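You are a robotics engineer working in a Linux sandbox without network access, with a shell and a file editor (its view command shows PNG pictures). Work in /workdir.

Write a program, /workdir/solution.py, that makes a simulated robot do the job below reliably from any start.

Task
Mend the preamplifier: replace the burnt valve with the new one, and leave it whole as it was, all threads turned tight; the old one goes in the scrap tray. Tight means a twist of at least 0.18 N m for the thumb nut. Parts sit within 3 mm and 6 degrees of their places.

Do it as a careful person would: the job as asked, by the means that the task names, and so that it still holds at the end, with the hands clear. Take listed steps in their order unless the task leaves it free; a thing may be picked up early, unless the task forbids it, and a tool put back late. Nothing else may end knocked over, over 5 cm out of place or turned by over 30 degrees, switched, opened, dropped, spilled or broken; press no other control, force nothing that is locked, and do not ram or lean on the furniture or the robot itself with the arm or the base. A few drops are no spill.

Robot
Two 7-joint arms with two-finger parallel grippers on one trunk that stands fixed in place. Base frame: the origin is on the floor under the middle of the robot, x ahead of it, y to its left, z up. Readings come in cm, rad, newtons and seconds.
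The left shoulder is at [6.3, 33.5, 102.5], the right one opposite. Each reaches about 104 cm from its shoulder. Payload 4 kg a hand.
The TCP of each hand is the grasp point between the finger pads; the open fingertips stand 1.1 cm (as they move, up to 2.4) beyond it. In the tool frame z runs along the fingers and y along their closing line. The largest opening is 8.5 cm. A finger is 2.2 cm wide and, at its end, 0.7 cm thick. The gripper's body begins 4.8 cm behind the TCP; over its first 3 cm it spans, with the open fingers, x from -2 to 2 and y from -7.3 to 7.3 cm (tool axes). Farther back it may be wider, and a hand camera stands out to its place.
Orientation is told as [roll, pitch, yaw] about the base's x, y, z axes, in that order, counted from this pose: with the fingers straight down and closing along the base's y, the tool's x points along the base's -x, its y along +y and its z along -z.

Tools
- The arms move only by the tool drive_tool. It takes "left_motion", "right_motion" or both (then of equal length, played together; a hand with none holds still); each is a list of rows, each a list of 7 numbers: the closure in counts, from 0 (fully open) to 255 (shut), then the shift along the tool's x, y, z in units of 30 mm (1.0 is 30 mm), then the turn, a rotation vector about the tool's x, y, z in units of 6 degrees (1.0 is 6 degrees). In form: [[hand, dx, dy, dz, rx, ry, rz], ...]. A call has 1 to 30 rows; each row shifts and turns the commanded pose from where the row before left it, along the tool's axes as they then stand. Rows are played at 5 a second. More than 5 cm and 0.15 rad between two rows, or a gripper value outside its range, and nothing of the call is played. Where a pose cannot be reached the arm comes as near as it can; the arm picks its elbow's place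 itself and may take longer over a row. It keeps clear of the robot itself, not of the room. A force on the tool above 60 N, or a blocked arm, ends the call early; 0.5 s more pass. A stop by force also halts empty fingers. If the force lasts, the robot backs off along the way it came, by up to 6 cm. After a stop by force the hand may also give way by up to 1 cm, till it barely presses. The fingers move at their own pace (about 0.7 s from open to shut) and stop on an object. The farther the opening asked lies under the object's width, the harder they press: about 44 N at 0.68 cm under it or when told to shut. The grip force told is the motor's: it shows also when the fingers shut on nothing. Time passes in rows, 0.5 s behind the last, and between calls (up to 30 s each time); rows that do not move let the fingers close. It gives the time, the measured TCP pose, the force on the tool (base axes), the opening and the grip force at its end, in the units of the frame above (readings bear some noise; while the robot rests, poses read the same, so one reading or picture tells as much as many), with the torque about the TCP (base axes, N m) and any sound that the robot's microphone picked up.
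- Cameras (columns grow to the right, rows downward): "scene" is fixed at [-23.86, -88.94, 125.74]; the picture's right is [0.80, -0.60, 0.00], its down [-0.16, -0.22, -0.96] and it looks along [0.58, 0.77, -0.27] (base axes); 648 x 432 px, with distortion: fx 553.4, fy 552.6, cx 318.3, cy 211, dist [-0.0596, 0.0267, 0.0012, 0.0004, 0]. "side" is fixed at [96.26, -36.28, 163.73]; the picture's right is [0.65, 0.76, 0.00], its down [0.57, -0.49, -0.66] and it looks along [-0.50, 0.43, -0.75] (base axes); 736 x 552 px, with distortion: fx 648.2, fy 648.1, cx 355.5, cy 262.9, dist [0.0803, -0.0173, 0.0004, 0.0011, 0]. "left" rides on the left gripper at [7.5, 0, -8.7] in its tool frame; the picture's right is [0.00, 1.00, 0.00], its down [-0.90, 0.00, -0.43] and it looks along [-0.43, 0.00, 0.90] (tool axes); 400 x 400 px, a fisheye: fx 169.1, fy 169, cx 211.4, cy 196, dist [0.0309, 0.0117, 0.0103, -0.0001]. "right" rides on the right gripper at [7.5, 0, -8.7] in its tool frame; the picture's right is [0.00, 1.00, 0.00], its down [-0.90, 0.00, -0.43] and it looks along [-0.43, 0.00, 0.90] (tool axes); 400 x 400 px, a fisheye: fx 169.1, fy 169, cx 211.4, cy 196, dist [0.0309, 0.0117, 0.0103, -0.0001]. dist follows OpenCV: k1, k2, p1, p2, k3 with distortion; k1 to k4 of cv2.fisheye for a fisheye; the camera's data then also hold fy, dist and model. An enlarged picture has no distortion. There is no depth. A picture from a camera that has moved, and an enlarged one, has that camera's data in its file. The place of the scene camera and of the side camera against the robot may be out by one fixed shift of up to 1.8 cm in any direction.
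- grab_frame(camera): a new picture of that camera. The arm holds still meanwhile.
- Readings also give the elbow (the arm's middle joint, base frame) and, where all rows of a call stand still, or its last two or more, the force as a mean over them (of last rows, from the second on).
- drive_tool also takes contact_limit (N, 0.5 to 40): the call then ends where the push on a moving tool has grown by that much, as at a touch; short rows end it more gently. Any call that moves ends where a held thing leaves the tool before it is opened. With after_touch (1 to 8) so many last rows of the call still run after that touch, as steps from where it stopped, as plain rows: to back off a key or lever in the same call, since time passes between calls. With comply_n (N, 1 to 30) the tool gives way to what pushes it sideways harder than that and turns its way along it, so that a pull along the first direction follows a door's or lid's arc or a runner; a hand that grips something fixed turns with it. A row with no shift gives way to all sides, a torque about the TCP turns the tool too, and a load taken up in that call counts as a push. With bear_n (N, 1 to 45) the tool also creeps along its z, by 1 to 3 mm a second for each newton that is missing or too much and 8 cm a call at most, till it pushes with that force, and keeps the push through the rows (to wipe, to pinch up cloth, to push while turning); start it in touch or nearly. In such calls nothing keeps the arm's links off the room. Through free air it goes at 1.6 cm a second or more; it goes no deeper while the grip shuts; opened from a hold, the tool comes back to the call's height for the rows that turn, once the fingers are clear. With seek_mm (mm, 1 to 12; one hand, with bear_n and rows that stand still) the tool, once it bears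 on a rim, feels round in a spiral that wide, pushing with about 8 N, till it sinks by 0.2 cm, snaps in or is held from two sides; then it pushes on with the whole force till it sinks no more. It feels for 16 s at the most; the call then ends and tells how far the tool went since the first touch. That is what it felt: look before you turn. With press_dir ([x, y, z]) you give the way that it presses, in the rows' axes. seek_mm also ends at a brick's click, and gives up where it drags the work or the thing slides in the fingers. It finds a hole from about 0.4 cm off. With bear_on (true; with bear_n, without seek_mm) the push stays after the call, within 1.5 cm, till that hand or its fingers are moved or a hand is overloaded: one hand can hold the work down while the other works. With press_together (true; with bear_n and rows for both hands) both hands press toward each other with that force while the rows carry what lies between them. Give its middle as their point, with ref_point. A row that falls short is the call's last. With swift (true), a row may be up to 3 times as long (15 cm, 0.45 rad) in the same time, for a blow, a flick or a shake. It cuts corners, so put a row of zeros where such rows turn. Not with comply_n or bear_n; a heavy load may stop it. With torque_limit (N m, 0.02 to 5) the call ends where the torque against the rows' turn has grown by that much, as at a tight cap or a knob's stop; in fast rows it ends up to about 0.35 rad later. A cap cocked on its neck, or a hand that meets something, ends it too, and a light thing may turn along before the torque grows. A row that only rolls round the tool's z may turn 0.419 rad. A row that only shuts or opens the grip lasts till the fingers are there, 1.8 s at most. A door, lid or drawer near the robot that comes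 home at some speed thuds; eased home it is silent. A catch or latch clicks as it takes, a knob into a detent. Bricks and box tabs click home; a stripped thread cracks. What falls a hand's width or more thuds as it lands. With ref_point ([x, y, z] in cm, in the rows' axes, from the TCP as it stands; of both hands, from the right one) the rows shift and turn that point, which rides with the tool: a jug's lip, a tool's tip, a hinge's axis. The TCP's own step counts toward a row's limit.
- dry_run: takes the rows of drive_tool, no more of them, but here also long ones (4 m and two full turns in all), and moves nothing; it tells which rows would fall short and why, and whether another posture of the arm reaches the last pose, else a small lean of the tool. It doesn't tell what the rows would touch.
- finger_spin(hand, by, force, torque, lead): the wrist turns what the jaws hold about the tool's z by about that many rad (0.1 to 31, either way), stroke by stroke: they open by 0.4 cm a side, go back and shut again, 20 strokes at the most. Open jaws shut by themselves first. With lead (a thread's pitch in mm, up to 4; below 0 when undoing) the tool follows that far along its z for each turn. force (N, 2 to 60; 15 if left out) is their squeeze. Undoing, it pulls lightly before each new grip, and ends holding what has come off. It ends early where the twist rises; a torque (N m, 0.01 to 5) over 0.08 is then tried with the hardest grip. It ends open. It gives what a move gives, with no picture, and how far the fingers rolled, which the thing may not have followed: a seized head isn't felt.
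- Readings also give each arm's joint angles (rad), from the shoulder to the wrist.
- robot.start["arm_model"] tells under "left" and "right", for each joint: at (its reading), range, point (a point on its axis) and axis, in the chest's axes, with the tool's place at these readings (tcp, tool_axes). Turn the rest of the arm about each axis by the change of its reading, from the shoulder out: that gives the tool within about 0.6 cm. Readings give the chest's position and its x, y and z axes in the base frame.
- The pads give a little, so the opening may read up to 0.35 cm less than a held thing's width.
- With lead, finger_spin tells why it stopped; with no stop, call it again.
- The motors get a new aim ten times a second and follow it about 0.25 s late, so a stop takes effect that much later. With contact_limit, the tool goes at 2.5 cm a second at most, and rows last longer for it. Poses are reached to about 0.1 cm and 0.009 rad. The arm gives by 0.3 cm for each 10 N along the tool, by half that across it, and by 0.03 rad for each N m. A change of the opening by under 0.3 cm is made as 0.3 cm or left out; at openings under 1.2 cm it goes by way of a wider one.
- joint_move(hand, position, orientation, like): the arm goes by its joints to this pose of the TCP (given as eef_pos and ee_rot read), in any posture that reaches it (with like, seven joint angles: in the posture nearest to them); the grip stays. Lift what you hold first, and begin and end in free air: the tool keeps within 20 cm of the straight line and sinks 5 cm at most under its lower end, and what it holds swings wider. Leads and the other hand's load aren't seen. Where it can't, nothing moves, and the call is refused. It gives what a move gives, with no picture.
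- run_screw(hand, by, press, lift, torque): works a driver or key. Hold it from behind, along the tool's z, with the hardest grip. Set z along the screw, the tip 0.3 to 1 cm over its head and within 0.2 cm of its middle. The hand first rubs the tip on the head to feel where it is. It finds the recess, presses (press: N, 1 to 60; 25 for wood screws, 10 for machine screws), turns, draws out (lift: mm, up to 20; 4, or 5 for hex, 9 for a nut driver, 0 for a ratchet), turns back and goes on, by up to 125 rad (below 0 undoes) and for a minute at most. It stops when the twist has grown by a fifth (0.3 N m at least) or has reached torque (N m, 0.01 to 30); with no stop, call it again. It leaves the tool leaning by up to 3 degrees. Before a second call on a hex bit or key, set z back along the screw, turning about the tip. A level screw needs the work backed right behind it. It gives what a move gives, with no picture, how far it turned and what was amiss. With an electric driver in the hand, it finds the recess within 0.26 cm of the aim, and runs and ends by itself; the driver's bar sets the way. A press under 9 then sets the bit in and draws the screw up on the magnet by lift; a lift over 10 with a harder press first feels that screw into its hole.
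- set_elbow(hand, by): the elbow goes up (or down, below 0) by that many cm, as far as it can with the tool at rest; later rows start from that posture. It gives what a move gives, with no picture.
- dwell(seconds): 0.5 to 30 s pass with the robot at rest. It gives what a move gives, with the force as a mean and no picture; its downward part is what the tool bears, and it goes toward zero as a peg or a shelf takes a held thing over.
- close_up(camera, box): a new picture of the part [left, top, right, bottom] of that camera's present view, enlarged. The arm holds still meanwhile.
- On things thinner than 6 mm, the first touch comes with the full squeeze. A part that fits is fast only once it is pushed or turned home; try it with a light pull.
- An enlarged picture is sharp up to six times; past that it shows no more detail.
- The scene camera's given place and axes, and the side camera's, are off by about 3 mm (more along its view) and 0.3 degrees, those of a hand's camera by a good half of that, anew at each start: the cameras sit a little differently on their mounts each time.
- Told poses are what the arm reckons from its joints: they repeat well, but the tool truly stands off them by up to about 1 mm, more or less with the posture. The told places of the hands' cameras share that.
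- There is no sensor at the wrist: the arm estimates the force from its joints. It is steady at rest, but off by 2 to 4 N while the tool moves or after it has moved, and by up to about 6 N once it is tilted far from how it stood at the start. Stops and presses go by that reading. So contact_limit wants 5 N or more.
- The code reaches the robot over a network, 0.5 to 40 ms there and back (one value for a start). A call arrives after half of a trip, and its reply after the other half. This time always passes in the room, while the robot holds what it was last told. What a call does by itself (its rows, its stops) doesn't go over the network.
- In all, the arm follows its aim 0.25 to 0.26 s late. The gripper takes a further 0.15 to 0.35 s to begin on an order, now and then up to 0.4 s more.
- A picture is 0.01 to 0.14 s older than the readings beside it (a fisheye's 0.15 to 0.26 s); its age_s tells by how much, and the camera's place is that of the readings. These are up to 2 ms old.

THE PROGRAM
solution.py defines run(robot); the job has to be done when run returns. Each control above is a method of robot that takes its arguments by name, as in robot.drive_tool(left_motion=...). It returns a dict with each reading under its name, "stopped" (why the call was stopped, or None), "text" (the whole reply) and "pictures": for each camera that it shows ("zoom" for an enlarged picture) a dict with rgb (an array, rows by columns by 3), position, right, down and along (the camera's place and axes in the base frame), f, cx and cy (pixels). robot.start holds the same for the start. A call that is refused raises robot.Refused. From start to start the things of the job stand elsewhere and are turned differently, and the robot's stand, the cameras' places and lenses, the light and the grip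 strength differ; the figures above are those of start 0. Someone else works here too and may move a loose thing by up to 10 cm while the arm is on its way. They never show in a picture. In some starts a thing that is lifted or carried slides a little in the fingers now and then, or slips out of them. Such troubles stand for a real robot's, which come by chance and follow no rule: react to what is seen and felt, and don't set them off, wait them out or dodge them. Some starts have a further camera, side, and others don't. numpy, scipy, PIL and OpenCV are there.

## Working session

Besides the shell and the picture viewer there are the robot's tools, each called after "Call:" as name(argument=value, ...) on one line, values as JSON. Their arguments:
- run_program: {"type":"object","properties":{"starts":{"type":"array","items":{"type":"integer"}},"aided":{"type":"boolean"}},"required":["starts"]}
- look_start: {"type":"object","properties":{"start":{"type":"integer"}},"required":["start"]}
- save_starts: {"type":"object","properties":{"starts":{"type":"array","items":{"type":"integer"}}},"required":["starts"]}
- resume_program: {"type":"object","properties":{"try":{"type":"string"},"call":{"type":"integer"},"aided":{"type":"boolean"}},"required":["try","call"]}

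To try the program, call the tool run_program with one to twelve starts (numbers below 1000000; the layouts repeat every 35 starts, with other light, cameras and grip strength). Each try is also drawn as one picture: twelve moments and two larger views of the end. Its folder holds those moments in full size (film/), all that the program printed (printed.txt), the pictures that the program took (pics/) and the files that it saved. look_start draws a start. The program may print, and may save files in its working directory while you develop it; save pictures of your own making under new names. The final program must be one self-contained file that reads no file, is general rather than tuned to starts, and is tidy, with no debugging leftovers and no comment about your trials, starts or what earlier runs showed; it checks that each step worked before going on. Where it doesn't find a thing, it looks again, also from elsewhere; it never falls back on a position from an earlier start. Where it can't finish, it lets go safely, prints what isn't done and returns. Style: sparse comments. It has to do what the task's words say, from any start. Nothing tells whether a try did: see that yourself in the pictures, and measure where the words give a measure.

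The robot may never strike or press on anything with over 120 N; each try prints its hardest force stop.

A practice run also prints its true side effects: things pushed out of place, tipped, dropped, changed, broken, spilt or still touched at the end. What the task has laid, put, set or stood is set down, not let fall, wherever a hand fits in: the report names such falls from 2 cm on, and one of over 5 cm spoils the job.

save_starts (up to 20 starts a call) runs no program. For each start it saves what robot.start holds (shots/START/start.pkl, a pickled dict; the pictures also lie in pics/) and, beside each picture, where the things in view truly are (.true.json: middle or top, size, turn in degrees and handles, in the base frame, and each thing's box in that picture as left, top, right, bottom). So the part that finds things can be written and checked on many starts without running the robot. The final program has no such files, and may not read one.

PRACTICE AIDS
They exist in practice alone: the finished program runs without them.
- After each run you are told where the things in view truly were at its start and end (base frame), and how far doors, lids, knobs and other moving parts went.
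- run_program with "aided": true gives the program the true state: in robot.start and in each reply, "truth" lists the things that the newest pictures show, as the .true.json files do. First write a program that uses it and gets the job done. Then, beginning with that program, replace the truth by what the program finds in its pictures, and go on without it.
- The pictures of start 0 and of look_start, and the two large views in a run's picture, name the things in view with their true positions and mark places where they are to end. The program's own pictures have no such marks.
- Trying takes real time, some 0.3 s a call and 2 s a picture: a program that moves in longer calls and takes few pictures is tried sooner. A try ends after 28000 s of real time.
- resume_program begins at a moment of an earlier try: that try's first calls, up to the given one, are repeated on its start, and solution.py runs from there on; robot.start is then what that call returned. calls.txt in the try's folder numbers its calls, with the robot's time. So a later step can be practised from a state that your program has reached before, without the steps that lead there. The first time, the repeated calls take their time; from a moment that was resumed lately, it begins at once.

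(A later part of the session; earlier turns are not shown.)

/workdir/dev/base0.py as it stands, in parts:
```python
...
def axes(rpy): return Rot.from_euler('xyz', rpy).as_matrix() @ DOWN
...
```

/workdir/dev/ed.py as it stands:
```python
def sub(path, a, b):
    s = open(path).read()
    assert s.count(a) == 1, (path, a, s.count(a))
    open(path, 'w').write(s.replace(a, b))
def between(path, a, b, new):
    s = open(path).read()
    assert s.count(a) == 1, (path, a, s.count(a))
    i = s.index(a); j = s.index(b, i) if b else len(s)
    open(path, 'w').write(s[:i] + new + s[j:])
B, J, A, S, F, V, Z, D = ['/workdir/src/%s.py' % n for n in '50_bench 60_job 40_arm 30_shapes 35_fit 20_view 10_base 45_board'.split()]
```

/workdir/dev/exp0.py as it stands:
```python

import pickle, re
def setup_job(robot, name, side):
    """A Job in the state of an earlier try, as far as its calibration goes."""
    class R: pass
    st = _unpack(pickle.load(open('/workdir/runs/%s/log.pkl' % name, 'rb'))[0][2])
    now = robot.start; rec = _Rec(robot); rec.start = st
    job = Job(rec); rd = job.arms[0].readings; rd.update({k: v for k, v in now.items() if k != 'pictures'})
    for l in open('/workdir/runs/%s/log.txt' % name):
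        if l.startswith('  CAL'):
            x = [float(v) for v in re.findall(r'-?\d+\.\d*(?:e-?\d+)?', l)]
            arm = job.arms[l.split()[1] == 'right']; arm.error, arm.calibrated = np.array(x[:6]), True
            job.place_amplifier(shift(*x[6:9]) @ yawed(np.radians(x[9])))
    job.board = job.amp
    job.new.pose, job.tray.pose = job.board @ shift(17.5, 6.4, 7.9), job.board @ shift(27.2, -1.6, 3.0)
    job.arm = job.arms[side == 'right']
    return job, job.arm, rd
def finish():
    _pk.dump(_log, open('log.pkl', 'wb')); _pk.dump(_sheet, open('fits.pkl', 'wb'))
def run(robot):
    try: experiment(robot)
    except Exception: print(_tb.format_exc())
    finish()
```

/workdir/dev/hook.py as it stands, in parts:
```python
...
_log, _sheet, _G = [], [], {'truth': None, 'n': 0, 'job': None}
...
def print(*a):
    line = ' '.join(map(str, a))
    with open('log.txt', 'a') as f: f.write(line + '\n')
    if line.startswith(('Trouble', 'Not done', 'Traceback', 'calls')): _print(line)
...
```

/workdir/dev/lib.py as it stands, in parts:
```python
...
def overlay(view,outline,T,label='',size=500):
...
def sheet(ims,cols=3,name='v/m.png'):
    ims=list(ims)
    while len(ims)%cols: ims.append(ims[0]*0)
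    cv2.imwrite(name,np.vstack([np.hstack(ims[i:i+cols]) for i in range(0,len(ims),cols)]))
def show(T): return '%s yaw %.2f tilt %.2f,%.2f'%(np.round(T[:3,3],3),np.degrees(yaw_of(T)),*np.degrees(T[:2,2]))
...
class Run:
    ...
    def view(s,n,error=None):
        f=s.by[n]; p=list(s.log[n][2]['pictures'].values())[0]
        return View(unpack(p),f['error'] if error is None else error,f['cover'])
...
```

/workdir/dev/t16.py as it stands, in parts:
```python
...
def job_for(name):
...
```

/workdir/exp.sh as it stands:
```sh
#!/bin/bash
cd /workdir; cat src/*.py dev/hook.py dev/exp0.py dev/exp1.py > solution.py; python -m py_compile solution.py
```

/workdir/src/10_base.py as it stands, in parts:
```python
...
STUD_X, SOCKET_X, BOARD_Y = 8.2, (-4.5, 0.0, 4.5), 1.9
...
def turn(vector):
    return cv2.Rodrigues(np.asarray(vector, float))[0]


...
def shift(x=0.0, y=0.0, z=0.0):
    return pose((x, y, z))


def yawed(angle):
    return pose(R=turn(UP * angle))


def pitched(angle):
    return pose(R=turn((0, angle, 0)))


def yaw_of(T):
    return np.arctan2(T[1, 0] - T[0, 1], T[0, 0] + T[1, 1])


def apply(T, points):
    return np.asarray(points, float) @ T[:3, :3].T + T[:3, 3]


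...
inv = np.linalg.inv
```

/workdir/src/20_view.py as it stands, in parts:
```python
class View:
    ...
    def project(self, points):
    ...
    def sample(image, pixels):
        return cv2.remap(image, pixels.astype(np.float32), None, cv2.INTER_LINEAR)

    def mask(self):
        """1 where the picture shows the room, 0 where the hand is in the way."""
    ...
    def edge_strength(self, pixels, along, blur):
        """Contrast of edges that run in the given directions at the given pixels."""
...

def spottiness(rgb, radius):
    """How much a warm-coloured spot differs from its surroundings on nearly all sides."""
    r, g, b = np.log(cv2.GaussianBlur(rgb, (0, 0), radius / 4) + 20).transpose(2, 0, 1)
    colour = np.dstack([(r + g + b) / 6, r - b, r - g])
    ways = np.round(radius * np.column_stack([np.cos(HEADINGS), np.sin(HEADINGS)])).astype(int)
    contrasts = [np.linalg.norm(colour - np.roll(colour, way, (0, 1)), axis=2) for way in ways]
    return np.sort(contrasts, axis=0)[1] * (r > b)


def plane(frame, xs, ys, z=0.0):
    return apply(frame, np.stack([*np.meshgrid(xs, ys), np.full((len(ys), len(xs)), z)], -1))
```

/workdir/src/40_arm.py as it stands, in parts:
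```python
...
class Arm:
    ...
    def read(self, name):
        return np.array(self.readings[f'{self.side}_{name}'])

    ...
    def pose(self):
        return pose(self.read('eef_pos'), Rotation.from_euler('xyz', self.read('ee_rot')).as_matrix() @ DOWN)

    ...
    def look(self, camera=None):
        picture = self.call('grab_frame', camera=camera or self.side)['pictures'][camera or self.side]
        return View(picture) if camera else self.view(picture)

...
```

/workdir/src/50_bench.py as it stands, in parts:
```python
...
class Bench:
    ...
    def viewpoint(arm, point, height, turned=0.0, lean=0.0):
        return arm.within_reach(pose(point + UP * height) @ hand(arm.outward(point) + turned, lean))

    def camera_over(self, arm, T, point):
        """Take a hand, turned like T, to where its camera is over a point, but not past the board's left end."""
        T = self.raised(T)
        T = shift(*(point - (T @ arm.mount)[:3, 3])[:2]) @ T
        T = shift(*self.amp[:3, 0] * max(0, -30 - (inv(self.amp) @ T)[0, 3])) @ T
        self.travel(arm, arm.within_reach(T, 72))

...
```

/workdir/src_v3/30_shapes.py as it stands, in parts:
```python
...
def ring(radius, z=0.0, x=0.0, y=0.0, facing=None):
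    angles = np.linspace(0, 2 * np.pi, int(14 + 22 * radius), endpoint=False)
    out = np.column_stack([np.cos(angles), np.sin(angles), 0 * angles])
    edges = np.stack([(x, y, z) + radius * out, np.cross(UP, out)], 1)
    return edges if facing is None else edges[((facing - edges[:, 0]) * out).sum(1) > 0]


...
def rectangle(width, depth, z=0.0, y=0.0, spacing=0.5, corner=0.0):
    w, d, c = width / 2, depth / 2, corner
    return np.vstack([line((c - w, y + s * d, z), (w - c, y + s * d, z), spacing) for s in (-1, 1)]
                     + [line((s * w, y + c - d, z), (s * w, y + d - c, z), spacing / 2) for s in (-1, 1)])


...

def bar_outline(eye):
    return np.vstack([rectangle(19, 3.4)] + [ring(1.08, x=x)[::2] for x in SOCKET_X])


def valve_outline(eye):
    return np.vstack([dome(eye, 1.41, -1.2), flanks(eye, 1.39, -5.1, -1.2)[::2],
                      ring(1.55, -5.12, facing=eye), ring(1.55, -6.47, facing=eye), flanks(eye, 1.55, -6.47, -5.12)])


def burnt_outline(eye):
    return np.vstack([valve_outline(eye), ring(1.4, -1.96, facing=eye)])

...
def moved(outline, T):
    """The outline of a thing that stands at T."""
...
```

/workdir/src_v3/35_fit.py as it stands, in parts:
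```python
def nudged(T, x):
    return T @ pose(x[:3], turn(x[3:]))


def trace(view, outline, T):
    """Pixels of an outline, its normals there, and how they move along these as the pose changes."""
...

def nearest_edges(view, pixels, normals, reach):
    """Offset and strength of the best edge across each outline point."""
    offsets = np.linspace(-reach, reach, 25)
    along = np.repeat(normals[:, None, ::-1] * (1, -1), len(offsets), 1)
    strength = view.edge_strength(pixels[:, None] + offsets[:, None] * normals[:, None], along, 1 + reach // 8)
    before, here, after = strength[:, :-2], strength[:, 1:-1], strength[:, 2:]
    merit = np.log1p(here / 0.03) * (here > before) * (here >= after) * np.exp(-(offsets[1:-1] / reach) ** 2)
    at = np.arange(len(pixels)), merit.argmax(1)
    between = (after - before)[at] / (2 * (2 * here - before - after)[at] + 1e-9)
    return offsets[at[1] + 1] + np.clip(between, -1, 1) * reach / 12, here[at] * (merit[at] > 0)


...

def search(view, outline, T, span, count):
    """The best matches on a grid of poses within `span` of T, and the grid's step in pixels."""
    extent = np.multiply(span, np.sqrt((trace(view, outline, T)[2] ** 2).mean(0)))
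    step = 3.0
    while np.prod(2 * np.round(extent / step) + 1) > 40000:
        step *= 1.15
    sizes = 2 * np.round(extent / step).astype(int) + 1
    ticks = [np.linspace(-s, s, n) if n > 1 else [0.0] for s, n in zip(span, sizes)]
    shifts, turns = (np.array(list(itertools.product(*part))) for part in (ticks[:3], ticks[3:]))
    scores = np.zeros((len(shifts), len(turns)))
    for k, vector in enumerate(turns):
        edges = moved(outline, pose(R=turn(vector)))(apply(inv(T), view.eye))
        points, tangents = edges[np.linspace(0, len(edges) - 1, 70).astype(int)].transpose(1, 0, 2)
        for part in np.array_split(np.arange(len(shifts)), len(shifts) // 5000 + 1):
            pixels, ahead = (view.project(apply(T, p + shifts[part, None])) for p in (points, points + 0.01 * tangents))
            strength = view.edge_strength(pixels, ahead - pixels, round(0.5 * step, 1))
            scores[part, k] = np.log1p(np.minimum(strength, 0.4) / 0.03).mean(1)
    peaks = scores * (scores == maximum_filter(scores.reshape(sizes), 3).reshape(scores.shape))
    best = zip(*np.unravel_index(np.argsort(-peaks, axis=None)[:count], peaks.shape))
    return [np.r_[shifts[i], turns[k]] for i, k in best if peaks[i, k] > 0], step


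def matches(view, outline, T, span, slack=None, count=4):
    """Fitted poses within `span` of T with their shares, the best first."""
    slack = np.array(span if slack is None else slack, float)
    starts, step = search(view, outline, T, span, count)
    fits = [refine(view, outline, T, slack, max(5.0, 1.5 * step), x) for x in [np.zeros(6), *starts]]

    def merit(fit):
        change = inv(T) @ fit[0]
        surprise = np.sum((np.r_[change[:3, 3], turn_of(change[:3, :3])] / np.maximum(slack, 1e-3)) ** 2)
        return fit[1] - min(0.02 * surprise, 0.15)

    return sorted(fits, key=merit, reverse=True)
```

```bash
cd /workdir && python dev/slips.py '020_*' '021_*' '030_*' | cut -c1-330; for r in 021_start4 030_start16 030_start29; do echo == $r; grep -B6 -A8 'bar left the' runs/$r/log.txt | cut -c1-210; done | head -120
```

```text
020_start0 held 247s 
020_start12 held 254s 224 cage +16s [0.1,0.0,0.6] t5
020_start18 held 253s 230 cage +8s [-0.1,0.0,0.7]; 459 cage +4s [0.0,-0.0,0.5]
020_start25 held 253s 
020_start3 held 261s 
020_start32 held 269s 
021_start1 held 0s 
021_start10 held 256s 
021_start11 held 256s 477 cage +4s [-0.0,-0.0,0.3]; 640 nut +2s DROP
021_start13 held 33s 160 nut +5s DROP t90
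021_start14 held 258s 
021_start2 held 258s 457 cage +6s [-0.0,-0.1,0.4]
021_start4 held 272s 274 cage +4s [0.1,0.0,0.7]; 452 bar +4s DROP; 473 bar +4s DROP; 493 bar +2s DROP
021_start5 held 254s 
021_start6 held 261s 123 nut +2s [0.0,0.1,1.1] t4; 406 bar +4s [-0.0,-0.0,0.4]
021_start7 held 336s 
021_start8 held 274s 556 nut +7s DROP; 581 nut +4s DROP; 676 nut +9s [-0.0,0.1,0.3]
021_start9 held 205s 190 nut +7s DROP; 278 cage +41s [0.3,0.1,-0.1]; 294 cage +62s [0.3,-0.0,-0.1] t4; 325 cage +103s [0.4,0.0,-0.2] t4
030_start1 held 251s 
030_start15 held 266s 
030_start16 held 257s 365 bar +2s DROP
030_start17 held 225s 
030_start19 held 259s 243 nut +19s [0.1,-0.3,-0.0]; 350 cage +16s [-0.1,0.1,0.6]
030_start22 held 263s 263 bar +7s [-0.2,-0.0,0.3]
030_start24 held 256s 
030_start27 held 262s 
030_start29 held 198s 467 bar +4s [0.0,-0.1,0.5]; 468 bar +5s DROP t97
030_start31 held 263s 480 cage +23s [0.1,0.0,0.5]
030_start34 held 345s 523 nut +4s DROP t180; 644 nut +4s DROP t38
030_start4 held 260s 528 nut +3s DROP
== 021_start4
   #447 l drive n1  p[63.39, 32.38, 79.62] w5.19 F[-0.1, -0.2, 0.8] q[-0.1, 0.9, -0.1, 1.3, 0.1, 0.9, 1.5]
   #448 l drive n1  p[63.46, 32.43, 79.64] w5.19 F[0.0, -0.2, 0.0] q[-0.1, 0.9, -0.1, 1.3, 0.1, 0.9, 1.5]
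   #449 l drive n1  p[63.53, 32.35, 79.68] w5.19 F[0.1, -0.2, 0.1] q[-0.1, 0.9, -0.1, 1.3, 0.1, 0.9, 1.5]
   #450 l drive n1  p[63.56, 32.42, 79.66] w3.39 F[0.5, -0.3, 0.1] q[-0.1, 0.9, -0.1, 1.3, 0.1, 0.9, 1.5]
   #451 l drive n8  p[63.55, 32.36, 82.71] w3.39 F[0.6, -1.4, 0.3] q[-0.1, 0.8, -0.1, 1.3, 0.1, 1.0, 1.5]
   #452 l drive n7  p[63.53, 32.4, 95.77] w0.00 F[1.1, -0.7, -0.6] q[-0.1, 0.7, -0.2, 1.1, 0.1, 1.3, 1.5] stopped=stopped in row 7 (left hand): the held thing left the tool; the commanded pose is now the measur
Trouble: the clamp bar left the fingers.
   #454 l drive n1  p[63.53, 32.4, 95.77] w5.23 F[1.0, -0.8, -0.7] q[-0.1, 0.7, -0.2, 1.1, 0.1, 1.3, 1.5]
   #455 l drive n2  p[63.73, 38.49, 95.51] w5.23 F[0.0, -1.0, 1.4] q[-0.2, 0.7, -0.2, 1.1, 0.1, 1.3, 1.6]
   #456 l drive n1  p[63.69, 38.48, 95.68] w5.23 F[0.5, -0.9, 1.2] q[-0.2, 0.7, -0.2, 1.1, 0.1, 1.3, 1.6]
   #457 l drive n1  p[63.69, 38.48, 95.68] w5.23 F[0.5, -0.9, 1.2] q[-0.2, 0.7, -0.2, 1.1, 0.1, 1.3, 1.6]
  fit #459 sight:locate [63.48, 32.34, 77.82] y-92.29 t-0.0,-0.0 share [0.98, 0.98] moved [0.02, -0.05, -0.12] y-0.35 t0.0,-0.0 | clamp bar err[-0.02, -0.16, 0.12] tilt0
   #460 l drive n2  p[63.47, 32.28, 95.57] w5.23 F[-0.6, -0.7, -0.1] q[-0.1, 0.7, -0.2, 1.1, 0.1, 1.3, 1.5]
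   #461 l drive n27 {'contact_limit': 8.0} p[63.5, 32.36, 82.1] w5.23 F[0.1, -0.2, 1.1] q[-0.1, 0.9, -0.2, 1.3, 0.1, 1.0, 1.5]
   #462 l drive n1  p[63.49, 32.36, 82.08] w5.23 F[0.2, -0.3, 1.1] q[-0.1, 0.8, -0.2, 1.3, 0.1, 1.0, 1.5]
--
   #468 l drive n1  p[63.53, 32.36, 79.68] w5.23 F[-0.1, -1.1, 0.8] q[-0.1, 0.9, -0.1, 1.3, 0.1, 0.9, 1.5]
   #469 l drive n1  p[63.55, 32.22, 79.64] w5.23 F[-0.3, -0.9, 0.6] q[-0.1, 0.9, -0.1, 1.3, 0.1, 0.9, 1.5]
   #470 l drive n1  p[63.53, 32.37, 79.64] w5.23 F[0.4, -1.7, 0.3] q[-0.1, 0.9, -0.2, 1.3, 0.1, 0.9, 1.5]
   #471 l drive n1  p[63.52, 32.38, 79.64] w3.39 F[0.4, -1.8, 0.2] q[-0.1, 0.9, -0.2, 1.3, 0.1, 0.9, 1.5]
   #472 l drive n8  p[63.5, 32.38, 82.52] w3.39 F[0.1, -1.6, -0.4] q[-0.1, 0.8, -0.2, 1.3, 0.1, 1.0, 1.5]
   #473 l drive n7  p[63.5, 32.37, 95.94] w0.00 F[0.7, -0.9, -0.4] q[-0.1, 0.7, -0.2, 1.1, 0.1, 1.3, 1.5] stopped=stopped in row 7 (left hand): the held thing left the tool; the commanded pose is now the measur
Trouble: the clamp bar left the fingers.
   #475 l drive n1  p[63.5, 32.37, 95.93] w5.23 F[0.6, -0.9, -0.5] q[-0.1, 0.7, -0.2, 1.1, 0.1, 1.3, 1.5]
   #476 l drive n2  p[63.76, 38.55, 95.63] w5.23 F[-0.4, -0.7, 1.9] q[-0.2, 0.7, -0.2, 1.1, 0.1, 1.3, 1.6]
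   #477 l drive n1  p[63.68, 38.48, 95.59] w5.23 F[-0.3, -0.3, 1.3] q[-0.2, 0.7, -0.2, 1.1, 0.1, 1.3, 1.6]
   #478 l drive n1  p[63.66, 38.48, 95.56] w5.23 F[-0.3, -0.3, 1.3] q[-0.2, 0.7, -0.2, 1.1, 0.1, 1.3, 1.6]
  fit #480 sight:locate [63.65, 32.48, 77.8] y-92.42 t-0.0,0.0 share [0.98, 0.98] moved [-0.16, 0.14, -0.13] y-0.18 t-0.0,-0.0 | clamp bar err[0.05, -0.12, 0.1] tilt0
   #481 l drive n2  p[63.7, 32.49, 95.58] w5.23 F[0.3, -0.7, -0.2] q[-0.1, 0.7, -0.2, 1.1, 0.1, 1.3, 1.5]
   #482 l drive n27 {'contact_limit': 8.0} p[63.66, 32.43, 81.99] w5.23 F[1.5, -0.5, 0.3] q[-0.1, 0.9, -0.2, 1.3, 0.1, 1.0, 1.5]
   #483 l drive n1  p[63.69, 32.42, 82.18] w5.23 F[0.1, -0.6, 0.0] q[-0.1, 0.9, -0.2, 1.3, 0.1, 1.0, 1.5]
--
   #488 l drive n1  p[63.68, 32.47, 79.62] w5.23 F[0.1, -0.2, 0.9] q[-0.1, 0.9, -0.2, 1.3, 0.1, 0.9, 1.5]
   #489 l drive n1  p[63.68, 32.47, 79.62] w5.23 F[-0.1, -0.2, 0.6] q[-0.1, 0.9, -0.2, 1.3, 0.1, 0.9, 1.5]
   #490 l drive n1  p[63.68, 32.45, 79.62] w5.23 F[0.0, -0.7, 0.3] q[-0.1, 0.9, -0.1, 1.3, 0.1, 0.9, 1.5]
   #491 l drive n1  p[63.68, 32.45, 79.6] w5.23 F[0.0, -0.8, 0.5] q[-0.1, 0.9, -0.1, 1.3, 0.1, 0.9, 1.5]
   #492 l drive n1  p[63.68, 32.45, 79.62] w3.39 F[0.0, -1.0, 0.6] q[-0.1, 0.9, -0.1, 1.3, 0.1, 0.9, 1.5]
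   #493 l drive n8  p[63.66, 32.45, 82.23] w2.30 F[0.2, 0.0, -0.1] q[-0.1, 0.9, -0.2, 1.3, 0.1, 1.0, 1.5] stopped=stopped in row 8 (left hand): the held thing left the tool; the commanded pose is now the measur
Trouble: the clamp bar left the fingers.
   #495 l drive n1  p[63.66, 32.46, 82.23] w5.15 F[0.1, 0.2, -0.2] q[-0.1, 0.9, -0.2, 1.3, 0.1, 1.0, 1.5]
   #496 l drive n4  p[63.6, 32.46, 95.66] w5.15 F[1.4, -0.5, -1.1] q[-0.1, 0.7, -0.2, 1.1, 0.1, 1.3, 1.5]
   #497 l drive n2  p[63.96, 38.5, 95.51] w5.15 F[-0.3, -1.2, 0.0] q[-0.2, 0.7, -0.2, 1.1, 0.1, 1.3, 1.6]
   #498 l drive n1  p[63.83, 38.53, 95.63] w5.15 F[-0.4, -0.1, 0.0] q[-0.2, 0.7, -0.2, 1.1, 0.1, 1.3, 1.6]
   #499 l drive n1  p[63.82, 38.52, 95.63] w5.15 F[-0.4, -0.1, 0.0] q[-0.2, 0.7, -0.2, 1.1, 0.1, 1.3, 1.6]
  fit #501 sight:locate [63.7, 32.5, 77.79] y-92.46 t0.0,0.0 share [0.98, 0.98] moved [-0.02, 0.05, -0.14] y-0.04 t-0.0,0.0 | clamp bar err[0.0, -0.1, 0.09] tilt0
   #502 l drive n2  p[63.75, 32.49, 95.56] w5.15 F[-0.3, 0.4, -0.8] q[-0.1, 0.7, -0.2, 1.1, 0.1, 1.3, 1.5]
   #503 l drive n27 {'contact_limit': 8.0} p[63.73, 32.45, 82.04] w5.15 F[-0.1, -0.5, 1.5] q[-0.1, 0.9, -0.2, 1.3, 0.2, 1.0, 1.5]
== 030_start16
   #360 l drive n1  p[37.73, 78.79, 79.89] w5.24 F[1.9, 2.1, -0.5] q[-0.9, 0.8, 0.1, 1.4, -0.1, 0.9, 1.9]
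   #361 l drive n7 {'contact_limit': 6.0} p[37.64, 78.69, 78.92] w5.24 F[4.2, 0.6, 0.1] q[-0.9, 0.8, 0.1, 1.4, -0.1, 0.9, 1.9] stopped=stopped in row 7 (left hand): the force on the tool changed by as much as w
   #362 l drive n1  p[37.66, 78.81, 79.26] w5.24 F[1.3, -0.5, -0.6] q[-0.9, 0.8, 0.1, 1.4, -0.1, 0.9, 1.9]
   #363 l drive n1  p[37.66, 78.78, 79.23] w5.24 F[1.2, -0.5, -0.6] q[-0.9, 0.8, 0.1, 1.4, -0.1, 0.9, 1.9]
   #364 l drive n1  p[37.67, 78.79, 79.23] w3.40 F[2.8, -0.3, 0.4] q[-0.9, 0.8, 0.1, 1.4, -0.1, 0.9, 1.9]
   #365 l drive n8  p[37.63, 78.78, 82.16] w0.00 F[1.2, 0.6, -2.2] q[-0.9, 0.8, 0.1, 1.4, -0.1, 0.9, 1.9] stopped=stopped in row 8 (left hand): the held thing left the tool; the commanded pose is now the measur
Trouble: the clamp bar left the fingers.
   #367 l drive n1  p[37.64, 78.76, 82.16] w5.24 F[1.4, 0.7, -1.9] q[-0.9, 0.8, 0.1, 1.4, -0.1, 0.9, 1.9]
   #368 l drive n4  p[37.59, 78.75, 95.49] w5.24 F[2.3, 0.4, -2.8] q[-0.9, 0.7, 0.1, 1.2, -0.1, 1.3, 1.8]
   #369 l drive n6  p[30.17, 79.1, 96.91] w5.24 F[4.3, 0.5, -0.9] q[-0.9, 0.6, 0.3, 1.4, -0.2, 1.2, 1.3]
   #370 l drive n1  p[30.08, 79.09, 96.96] w5.24 F[3.6, 1.4, -0.1] q[-0.9, 0.6, 0.3, 1.3, -0.2, 1.3, 1.3]
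  fit #372 wide_sightings:hunt [37.95, 79.02, 78.04] y-48.26 t-0.0,0.0 share [0.98, 0.98, 0.79] moved [0.02, 0.39, 0.25] y-1.78 t-0.0,-0.0 | clamp bar err[0.05, 0.02, 0.34] tilt0
  fit #372 wide_sightings:hunt [37.95, 79.02, 78.04] y-48.28 t-0.0,0.0 share [0.98, 0.98, 0.79] moved [0.02, 0.39, 0.25] y-1.80 t-0.0,-0.0 | clamp bar err[0.05, 0.02, 0.34] tilt0
  fit #373 sight:hunt [37.86, 78.97, 77.94] y-48.32 t0.0,-0.0 share [0.96, 0.96] moved [-0.02, -0.1, 0.15] y-0.06 t0.0,0.0 | clamp bar err[-0.04, -0.03, 0.24] tilt0
   #374 l drive n6  p[33.92, 83.54, 95.47] w5.24 F[1.8, 0.3, -0.6] q[-1.0, 0.7, 0.1, 1.1, -0.1, 1.3, 2.0]
== 030_start29
   #463 l drive n1  p[70.73, 23.3, 79.26] w5.20 F[0.0, 1.0, 0.2] q[0.0, 1.1, -0.2, 1.0, 0.0, 1.1, 1.4]
   #464 l drive n1  p[70.71, 23.21, 79.36] w5.20 F[-0.1, 1.0, 0.1] q[0.0, 1.1, -0.2, 1.0, 0.0, 1.1, 1.4]
   #465 l drive n1  p[70.73, 23.17, 79.42] w3.40 F[0.1, 1.0, 1.9] q[0.0, 1.1, -0.2, 1.0, 0.0, 1.1, 1.4]
   #466 l drive n8  p[70.69, 23.18, 82.26] w3.40 F[-0.3, 0.2, -1.2] q[0.0, 1.0, -0.2, 0.9, 0.0, 1.2, 1.4]
   #467 l drive n7  p[70.68, 23.22, 95.78] w3.40 F[-0.2, 0.2, -0.9] q[0.1, 0.9, -0.2, 0.7, 0.0, 1.5, 1.4]
   #468 l drive n12  p[68.79, 20.98, 95.68] w0.00 F[-0.5, 0.6, 0.2] q[0.1, 0.9, -0.1, 0.8, 0.0, 1.4, 1.4] stopped=stopped in row 2 (left hand): the held thing left the tool; the commanded pose is now the measur
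Trouble: the clamp bar left the fingers.
   #470 l drive n1  p[68.79, 20.98, 95.67] w5.16 F[-0.8, 0.7, 0.3] q[0.1, 0.9, -0.1, 0.8, 0.0, 1.4, 1.4]
   #471 l drive n4  p[66.01, 28.01, 97.15] w5.16 F[-0.8, -1.5, -0.6] q[0.1, 0.8, -0.0, 1.0, 0.0, 1.4, 1.1]
   #472 l drive n1  p[66.04, 27.97, 97.09] w5.16 F[-1.4, -1.2, 0.0] q[0.1, 0.8, -0.0, 1.0, 0.0, 1.4, 1.1]
  fit #474 wide_sightings:hunt [61.0, 19.0, 77.79] y-87.21 t-0.0,-0.0 share [0.79, 0.77, 0.73] moved [1.75, -7.85, -0.14] y0.99 t0.0,-0.0 | thumb nut err[-3.5, 0.5, -0.71] tilt0
  fit #474 wide_sightings:hunt [61.0, 19.0, 77.79] y-87.20 t-0.0,-0.0 share [0.79, 0.77, 0.73] moved [1.75, -7.85, -0.14] y0.99 t0.0,-0.0 | thumb nut err[-3.5, 0.5, -0.71] tilt0
  fit #475 sight:hunt [60.98, 18.92, 77.86] y-88.21 t-0.0,0.0 share [0.63, 0.63, 0.32] moved [0.09, -0.07, -0.07] y-1.00 t-0.0,-0.0 | thumb nut err[-3.52, 0.42, -0.64] tilt0
  fit #476 sight:hunt [61.0, 18.96, 77.94] y-88.22 t-0.0,0.0 share [0.61, 0.61] moved [0.06, -0.04, 0.01] y-1.02 t-0.0,-0.0 | thumb nut err[-3.5, 0.46, -0.56] tilt0
  fit #477 sight:hunt [60.66, 27.47, 77.85] y-88.04 t-0.0,0.0 share [0.54, 0.54, 0.48] moved [-0.16, -0.0, -0.08] y0.01 t-0.0,-0.0 | valve cage err[1.56, 4.57, -7.95] tilt0
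```

```bash
cd /workdir && cat > /tmp/a.py <<'EOF'
exec(open('dev/lib.py').read())
r=Run('030_start29')
for n in (467,474,480,490):
    for t in r.log[n][2].get('truth') or []:
        if t['name']=='clamp bar': print(n,t)
print([ (t['name'],t.get('centre'),t.get('size')) for t in r.log[474][2]['truth']])
ims=[]
for n,(c,k,rep) in enumerate(r.log):
    if 470<n<560 and rep.get('pictures') and n in r.by and r.by[n]['who'].startswith('wide'):
        v=r.view(n); ims.append(overlay(v,None,None,str(n),450))
sheet(ims[:6])
EOF
python /tmp/a.py; cat dev/t18.py
```

```text
467 {'name': 'clamp bar', 'centre': [70.7, 23.2, 93.2], 'size': [19.0, 3.4, 0.8], 'yaw': -88.0, 'tilt': 1, 'foot_top_z': [92.6, 93.9]}
474 {'name': 'clamp bar', 'centre': [78.1, 22.1, 77.7], 'size': [19.0, 3.4, 0.8], 'yaw': -86.0, 'tilt': 90, 'foot_top_z': [76.0, 79.4]}
[('preamplifier chassis', [66.1, -0.9, 84.1], [24.0, 16.2, 14.4]), ('clamp bar', [78.1, 22.1, 77.7], [19.0, 3.4, 0.8]), ('valve cage', [59.1, 22.9, 81.4], [21.0, 5.6, 9.0]), ('valve', [64.1, 3.5, 85.0], [3.1, 3.1, 7.8]), ('valve', [64.2, -1.0, 85.0], [3.1, 3.1, 7.8]), ('valve', [64.4, -5.5, 85.0], [3.1, 3.1, 7.8]), ('thumb nut', [64.5, 18.5, 77.7], [2.6, 2.6, 1.6]), ('thumb nut', [60.4, -18.1, 77.7], [2.6, 2.6, 1.6]), ('burnt valve', [64.4, -28.6, 78.8], [3.1, 3.1, 7.8]), ('scrap tray', None, [10.9, 7.9]), ('cable tester test button', [84.2, 34.5, 80.7], None), ('cassette deck power switch', [85.9, 16.0, 83.5], None), ('cassette deck rewind button', [84.5, 8.5, 82.6], None), ('preamplifier leaflet', [66.2, 58.5, 89.3], [42.0, 19.3, 26.5]), ('cassette deck play button', [84.5, 4.5, 82.6], None), ('red test lead first plug', [82.0, 51.6, 76.6], [1.4, 1.4, 7.8])]
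__name__='x'; exec(open('dev/t16.py').read())
ims=[]
chroma=lambda c: np.stack([np.log((c[...,0]+8)/(c[...,1]+8)),np.log((c[...,1]+8)/(c[...,2]+8))],-1)
for d in sorted(glob.glob('runs/030*')+glob.glob('runs/021*')):
    name=d[5:]; j=job_for(name); r=Run(name); out=name
    fs=[f for f in r.fits if f['who']=='sight:locate' and f['share']>0.8 and f['span'][5]>0 and (abs(f['F'][2,3]-j.amp[2,3]-12.5)<0.28 or abs(f['F'][2,3]-j.amp[2,3]-0.9)<0.4) and abs(np.sin(yaw_of(f['F'])-yaw_of(j.amp)))<0.1 and abs((inv(j.amp)@f['F'])[0,3]%24-12)>11]
    for f in fs[:1]+fs[2:4]:
        v=r.view(f['n']); c,vis=v.colours(plane(f['F'],np.linspace(-9,9,30),np.array([-1.4,1.4]))); out+=' | bar %s %s'%(np.median(c[vis],0).astype(int),np.round(np.median(chroma(c[vis]),0),2))
    st=r.log[0][2]; cs=[]
    for side in ('left','right'):
        v=View(unpack(st['pictures'][side])); c,vis=v.colours(plane(j.amp,np.linspace(-30,30,60),np.array([-11,-10,-9.5,12.8,13.2]),-0.9)); cs.append(c[vis&(c.max(-1)>30)])
    c=np.vstack(cs); ch=chroma(c); ch=ch[ch.sum(1)>0.5]
    print(out.replace('  ',' '),'| wood',np.round(np.percentile(ch,(50,90),axis=0),2).tolist() if len(ch) else '')
```

View /workdir/v/m.png

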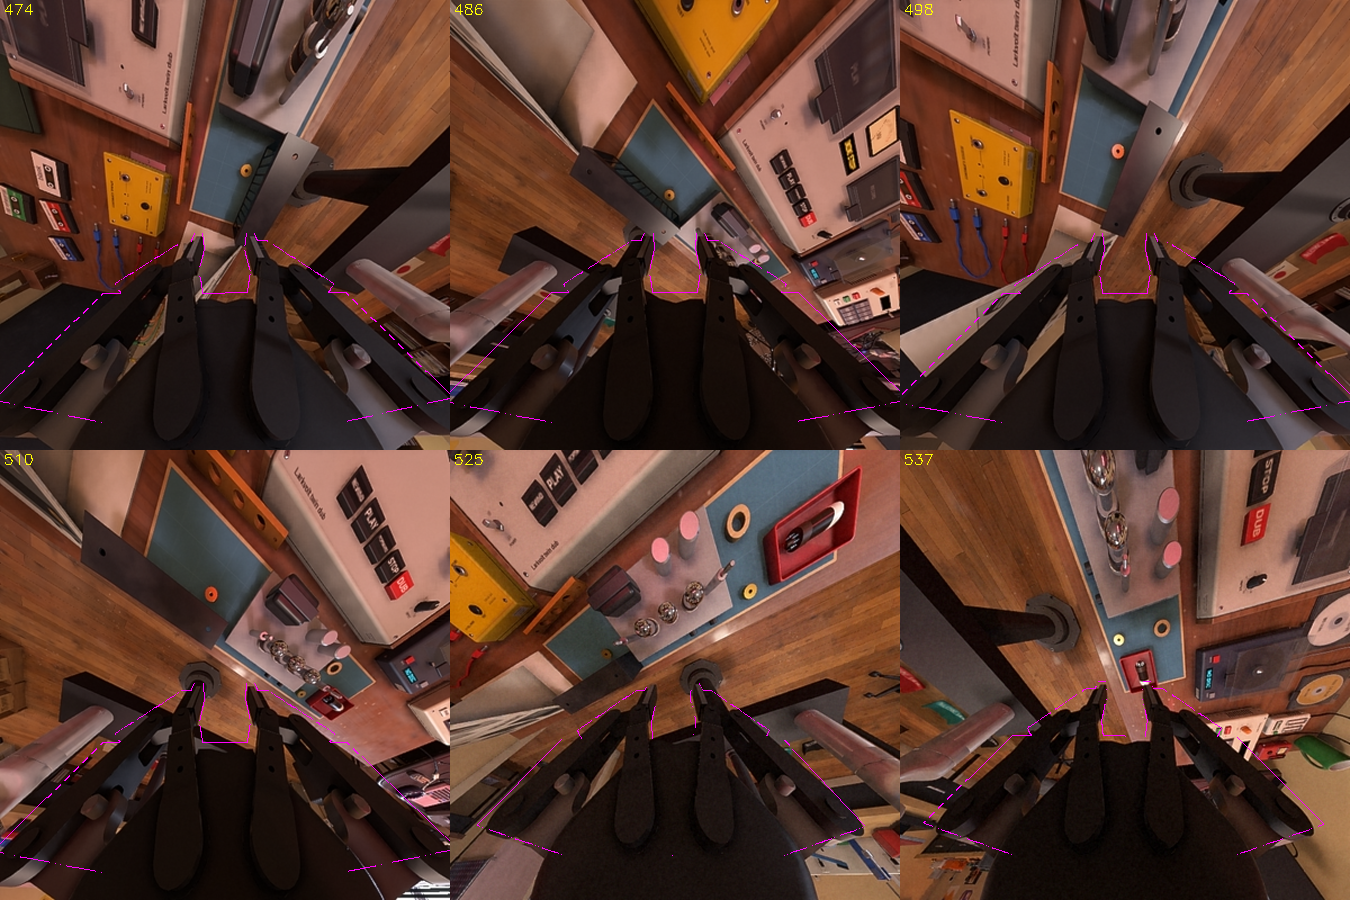

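```bash
cd /workdir && cat dev/t16.py && cat > dev/exp1.py <<'EOF'
def experiment(robot):
    job, arm, rd = setup_job(robot, '030_start29', 'left')
    spot = apply(job.amp, (-22, 6, 0))
    for k in range(3):
        a = yaw_of(job.amp) + np.pi / 2 + 2.1 * k
        job.camera_over(arm, job.viewpoint(arm, spot, 24), spot + 12 * np.array([np.cos(a), np.sin(a), 0]))
        v = arm.look()
        _sheet.append(dict(n=_G['n'], who='look', error=arm.error, cover=v.cover))
        print('Trouble none', _G['n'], np.round(apply(inv(job.amp), v.eye), 1))
EOF
./exp.sh
```

```text
exec(open('dev/lib.py').read())
import re
class R: pass
def job_for(name):
    r=Run(name); rb=R(); st=dict(r.log[0][2]); st['pictures']={k:unpack(p) for k,p in st['pictures'].items()}; rb.start=st; j=Job(rb)
    for l in open('/workdir/runs/%s/log.txt' % name):
        if l.startswith('  CAL'):
            x = [float(v) for v in re.findall(r'-?\d+\.\d*(?:e-?\d+)?', l)]
            arm = j.arms[l.split()[1] == 'right']; arm.error, arm.calibrated = np.array(x[:6]), True
            j.place_amplifier(shift(*x[6:9]) @ yawed(np.radians(x[9])))
    j.board=j.amp; j.new.pose, j.tray.pose = j.board @ shift(17.5, 6.4, 7.9), j.board @ shift(27.2, -1.6, 3.0)
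    return j
if __name__=='__main__':
  ims=[]
  for name,base in (('028_start9','021_start9'),('029_start13','021_start13')):
    j=job_for(base); r=Run(name); j.nuts[0].pose=j.board@shift(-19.5,1,1.6)
    for n,(c,k,rep) in enumerate(r.log):
        j.arms[0].readings.update({a:b for a,b in rep.items() if a!='pictures'})
        if c=='grab_frame':
            arm=j.arms[k['camera']=='right']; v=arm.view(unpack(rep['pictures'][k['camera']]))
            pts=j.grounded(plane(j.board,np.arange(-40,40,.25),np.arange(13,-14,-.25)),j.obstacles(j.nuts[1]))
            rgb,vis=v.colours(pts+UP); b=(brassiness(rgb)*vis).astype(np.float32)
            sc=cv2.GaussianBlur(b,(0,0),3)-cv2.GaussianBlur(b,(0,0),7)
            im=np.hstack([rgb[...,::-1],np.dstack([b*255]*3),np.dstack([np.clip(sc*600,0,255)]*3)]).astype(np.uint8)
            cv2.putText(im,'%s %d'%(name,n),(3,12),0,.4,(0,255,255),1); ims.append(im)
  cv2.imwrite('v/m.png',cv2.resize(np.vstack(ims),None,fx=1.4,fy=1.4)); print(len(ims))
```

Call:
resume_program(try="030_start29", call=470, aided=true)

```text
start 29: the program ran to its end; ended at 964 s after 12 calls; force stops 0; side effects: none; picture: runs/031_start29/film.png
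truly, at the start (base frame, cm): preamplifier chassis middle [66.2, -0.9, 84.1], turned -88.0 degrees; valve cage middle [64.3, -1.0, 85.4], turned -88.0 degrees; valve middle [64.1, 3.5, 85.0], turned -88.0 degrees; valve middle [64.3, -1.0, 85.0], turned -88.0 degrees; valve middle [71.3, -18.3, 80.9], turned -88.0 degrees; thumb nut middle [64.0, 7.2, 90.6], turned -88.0 degrees; thumb nut middle [64.5, -9.2, 90.6], turned -88.0 degrees; burnt valve middle [64.4, -5.5, 85.0], turned -88.0 degrees; scrap tray top [63.6, -28.2, 77.3], turned -88.0 degrees; scrap tray middle [63.6, -28.2, 78.4], turned -88.0 degrees
truly, at the end (base frame, cm): preamplifier chassis middle [66.1, -0.9, 84.1], turned -88.0 degrees; clamp bar middle [78.1, 22.1, 77.7], turned -86.0 degrees; valve cage middle [59.1, 22.9, 81.4], turned -88.0 degrees; valve middle [64.1, 3.5, 85.0], turned -88.0 degrees; valve middle [64.2, -1.0, 85.0], turned -88.0 degrees; valve middle [64.4, -5.5, 85.0], turned -77.0 degrees; thumb nut middle [64.5, 18.5, 77.7], turned -95.0 degrees; thumb nut middle [60.4, -18.1, 77.7], turned -116.0 degrees; burnt valve middle [64.4, -28.6, 78.8], turned -180.0 degrees; scrap tray top [63.6, -28.2, 77.3], turned -88.0 degrees; preamplifier service board middle [66.2, -0.9, 77.1], turned -88.0 degrees; cassette deck rewind button middle [84.5, 8.5, 82.6], slid to -0.0 (shut 0.0, open 0.2); cassette deck play button middle [84.5, 4.5, 82.6], slid to -0.0 (shut 0.0, open 0.2); cassette deck power switch middle [85.9, 16.0, 83.5], turned to 0.0 degrees (shut 0.0, open 50.0); cassette deck forward button middle [84.5, 0.5, 82.6], slid to -0.0 (shut 0.0, open 0.2); cassette deck stop button middle [84.5, -3.5, 82.6], slid to -0.0 (shut 0.0, open 0.2)
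truly, parts that move: cassette deck dub button slides from 0 (shut) to 2 (open) mm: -0 at the start, -0 to -0 on the way, -0 at the end; cassette deck stop button slides from 0 (shut) to 2 (open) mm: -0 at the start, -0 to -0 on the way, -0 at the end; cassette deck forward button slides from 0 (shut) to 2 (open) mm: -0 at the start, -0 to -0 on the way, -0 at the end; cassette deck play button slides from 0 (shut) to 2 (open) mm: -0 at the start, -0 to -0 on the way, -0 at the end; cassette deck input knob turns from 0 (shut) to 270 (open) degrees: 162 at the start, 162 to 162 on the way, 162 at the end; cassette deck rewind button slides from 0 (shut) to 2 (open) mm: -0 at the start, -0 to -0 on the way, -0 at the end; cassette deck power switch turns from 0 (shut) to 50 (open) degrees: 0 at the start, 0 to 0 on the way, 0 at the end; cable tester test button slides from 0 (shut) to 2 (open) mm: -0 at the start, -0 to -0 on the way, -0 at the end
Trouble none 4 [-22.6  14.8  32.6]
Trouble none 8 [-28.4  -0.2  32.5]
Trouble none 12 [-11.6  -0.2  32.5]
```

```bash
cd /workdir && cp -r src src_v4 && python - <<'EOF'
exec(open('dev/ed.py').read())
sub(V,'''def spottiness(''','''def streaks(rgb):
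    """How much more orange than their surroundings narrow stripes are."""
    r, g, b = np.log(cv2.GaussianBlur(rgb.astype(np.float32), (0, 0), 1) + 8).transpose(2, 0, 1)
    orange = np.clip(np.minimum(r - g, g - b), 0.2, 0.7)
    stripes = cv2.morphologyEx(orange, cv2.MORPH_TOPHAT, cv2.getStructuringElement(cv2.MORPH_ELLIPSE, (41, 41)))
    return cv2.GaussianBlur(np.minimum(stripes, 0.25), (0, 0), 2.5)


def spottiness(''')
EOF
cat > dev/t20.py <<'EOF'
__name__='x'; exec(open('dev/t16.py').read())
j=job_for('030_start29'); r=Run('031_start29')
vs=[r.view(n) for n in (4,8,12)]
ims=[v.rgb[...,::-1] for v in vs]+[np.dstack([np.clip(streaks(v.rgb)*v.mask()*1000,0,255).astype(np.uint8)]*3) for v in vs]
sheet(ims)
EOF
python dev/t20.py
```

```text
(no output)
```

View /workdir/v/m.png

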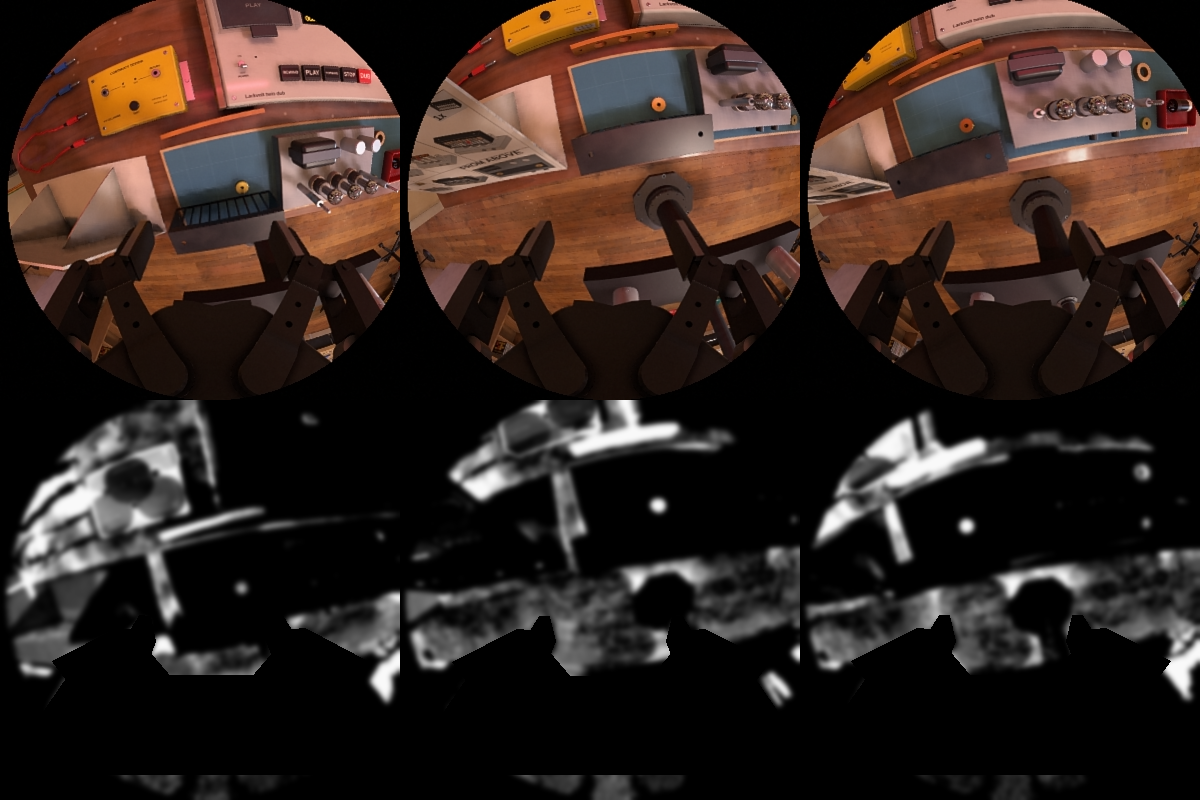

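```bash
cd /workdir && python - <<'EOF'
exec(open('dev/ed.py').read())
between(F,'def nearest_edges(','def search(','''def nearest_edges(view, outline, T, reach):
    """For each outline point: whether it is in sight, the offset and strength of the best edge across it, and its motion."""
    pixels, normals, motion = trace(view, outline, T)
    offsets = np.linspace(-reach, reach, 25)
    along = np.repeat(normals[:, None, ::-1] * (1, -1), len(offsets), 1)
    strength = view.edge_strength(pixels[:, None] + offsets[:, None] * normals[:, None], along, 1 + reach // 8)
    before, here, after = strength[:, :-2], strength[:, 1:-1], strength[:, 2:]
    merit = np.log1p(here / 0.03) * (here > before) * (here >= after) * np.exp(-(offsets[1:-1] / reach) ** 2)
    at = np.arange(len(pixels)), merit.argmax(1)
    between = (after - before)[at] / (2 * (2 * here - before - after)[at] + 1e-9)
    miss = offsets[at[1] + 1] + np.clip(between, -1, 1) * reach / 12
    return view.sample(view.mask(), pixels[None])[0] > 0.9, miss, here[at] * (merit[at] > 0), motion


def refine(views, outline, T, slack, reach, x):
    """Pull an outline onto the pictures' edges; `slack` is how well T is known, in its own axes.

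    Gives the pose and the share of the outline that lies on edges."""
    prior = np.diag(1 / np.maximum(slack, 1e-6) ** 2)
    for reach in (reach, 0.7 * reach, 4.0, 3.0, 3.0, 3.0):
        seen, *edges = map(np.concatenate, zip(*(nearest_edges(view, outline, nudged(T, x), reach) for view in views)))
        if seen.mean() < 0.25:
            return T, 0.0
        miss, strength, motion = (values[seen] for values in edges)
        firm, step = np.clip(strength / 0.05 - 0.2, 0, 1), np.zeros(6)
        variance = 1 + 0.03 ** 2 * (motion[:, :2] ** 2).sum(1).mean()
        for _ in range(4):
            weight = firm * 20 / seen.sum() / variance / (1 + ((miss - motion @ step) / (0.3 * reach)) ** 2)
            step = np.linalg.solve(motion.T * weight @ motion + prior, motion.T * weight @ miss - prior @ x)
        x = x + step
    return nudged(T, x), np.sum(firm / (1 + ((miss - motion @ step) / 2) ** 4)) / max(seen.sum(), 0.6 * len(seen))


''')
sub(F,'refine(view, outline, T, slack, max','refine([view], outline, T, slack, max')
s=open(F).read()
s+='''

def orange_lines(views, points, length, count=6):
    """Poses of lines, along x, that run through an array of points and lie on orange stripes in all pictures."""
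    maps = [streaks(view.rgb) * view.mask() for view in views]

    def votes(places):
        return sum(view.sample(image, view.project(places)) for view, image in zip(views, maps))

    def along(lines, reach):
        x, y, z, heading, slope = lines.T
        ways = np.column_stack([np.cos(heading) * np.cos(slope), np.sin(heading) * np.cos(slope), -np.sin(slope)])
        return lines[:, None, :3] + np.linspace(-reach, reach, 19)[:, None] * ways[:, None]

    random = np.random.default_rng(0)
    middles = points.reshape(-1, 3)[random.choice(np.argsort(-votes(points), axis=None)[:1500], 30000)]
    lines = np.column_stack([middles, random.uniform(0, np.pi, len(middles)), random.normal(0, 0.4, len(middles))])
    lines = lines[np.argsort(-votes(along(lines, length / 2)).sum(1))[:3000]]
    for _ in range(count):
        if len(lines):
            best = lines[0]
            for spread in (1, 0.5, 0.25):
                near = best + spread * random.normal(0, (0.7, 0.7, 0.7, 0.06, 0.06), (1000, 5))
                best = near[votes(along(near, length / 2)).sum(1).argmax()]
            yield pose(best[:3]) @ yawed(best[3]) @ pitched(best[4])
            lines = lines[np.linalg.norm(lines[:, :3] - lines[0, :3], axis=1) > 3]
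'''
open(F,'w').write(s)
sub(Z,'''def yaw_of(T):''','''def rolled(angle):
    return pose(R=turn((angle, 0, 0)))


def yaw_of(T):''')
between(S,'def bar_outline(eye):','def valve_outline','''def bar_outline(eye):
    face = np.vstack([rectangle(19, 3.4)] + [ring(1.08, x=x)[::2] for x in SOCKET_X])
    if eye[2] > 0.8 * abs(eye[1]):
        return face
    face[:, 0, 2] = -0.8 * (eye[2] < -0.4)
    side = moved(lambda eye: rectangle(19, 0.8), shift(0, 1.7 * np.sign(eye[1]), -0.4) @ rolled(np.pi / 2))(eye)
    return np.vstack([edges for edges, seen in ((face, abs(eye[2] + 0.4) > 0.15 * abs(eye[1])), (side, abs(eye[1]) > 1.7))
                      if seen] or [face])


''')
EOF
cat > dev/t20.py <<'EOF'
__name__='x'; exec(open('dev/t16.py').read())
j=job_for('030_start29'); r=Run('031_start29')
vs=[r.view(n) for n in (4,8,12)]
t0=time.time()
pts=np.vstack([plane(j.board,-22+np.arange(-20,20,.6),np.arange(-14,24,.6),z) for z in np.arange(-0.6,16,.6)])
ims=[]
for L in orange_lines(vs,pts,19):
    fits=[refine(vs,bar_outline,L@rolled(roll)@shift(z=.4),np.array([2,1,1,.4,.1,.1]),6.0,np.array([x,0,0,0,0,0.])) for roll in np.radians([0,45,90,135]) for x in (-2,0,2)]
    T,s=max(fits,key=lambda f:f[1])
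    print(show(inv(j.amp)@L),'->',show(inv(j.amp)@T@shift(z=-.4)),np.round([f[1] for f in fits],2),round(time.time()-t0,1))
    if len(ims)<6: ims+=[overlay(v,bar_outline,T,'%.2f'%s) for v in vs]
print(apply(inv(j.amp),(78.1,22.1,77.7)))
sheet(ims)
EOF
python dev/t20.py
```

```text
[-22.705  14.858   0.515] yaw -177.00 tilt 4.86,0.25 -> [-22.669  14.787   0.751] yaw -176.07 tilt -2.70,57.21 [0.5  0.58 0.5  0.65 0.71 0.63 0.76 0.94 0.71 0.6  0.67 0.59] 0.6
[-23.125  14.851   0.281] yaw -176.73 tilt 10.35,0.59 -> [-22.668  14.805   0.717] yaw -174.49 tilt -3.11,57.19 [0.48 0.57 0.45 0.58 0.61 0.56 0.76 0.93 0.7  0.61 0.65 0.58] 0.8
[-22.787  14.868   0.894] yaw -177.79 tilt 2.11,0.08 -> [-22.675  14.776   0.783] yaw -176.86 tilt -2.50,57.21 [0.5  0.57 0.47 0.65 0.71 0.61 0.77 0.94 0.72 0.59 0.67 0.59] 1.1
[-22.636  14.864   0.475] yaw -177.15 tilt 4.74,0.24 -> [-22.669  14.788   0.748] yaw -176.11 tilt -2.69,57.21 [0.49 0.58 0.5  0.65 0.71 0.64 0.76 0.94 0.71 0.6  0.67 0.6 ] 1.3
[-23.977  14.817   1.776] yaw -176.38 tilt 20.43,1.29 -> [-22.532  14.7     1.817] yaw -156.62 tilt -3.42,57.13 [0.43 0.36 0.36 0.61 0.6  0.58 0.67 0.63 0.6  0.64 0.58 0.58] 1.6
[-25.275  13.539   3.35 ] yaw 162.69 tilt -34.92,10.88 -> [-23.979  13.238   4.491] yaw 146.19 tilt -11.20,44.77 [0.4  0.39 0.48 0.68 0.61 0.65 0.62 0.67 0.62 0.42 0.43 0.44] 1.8
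[-22.62255789  14.64843932   0.57      ]
```

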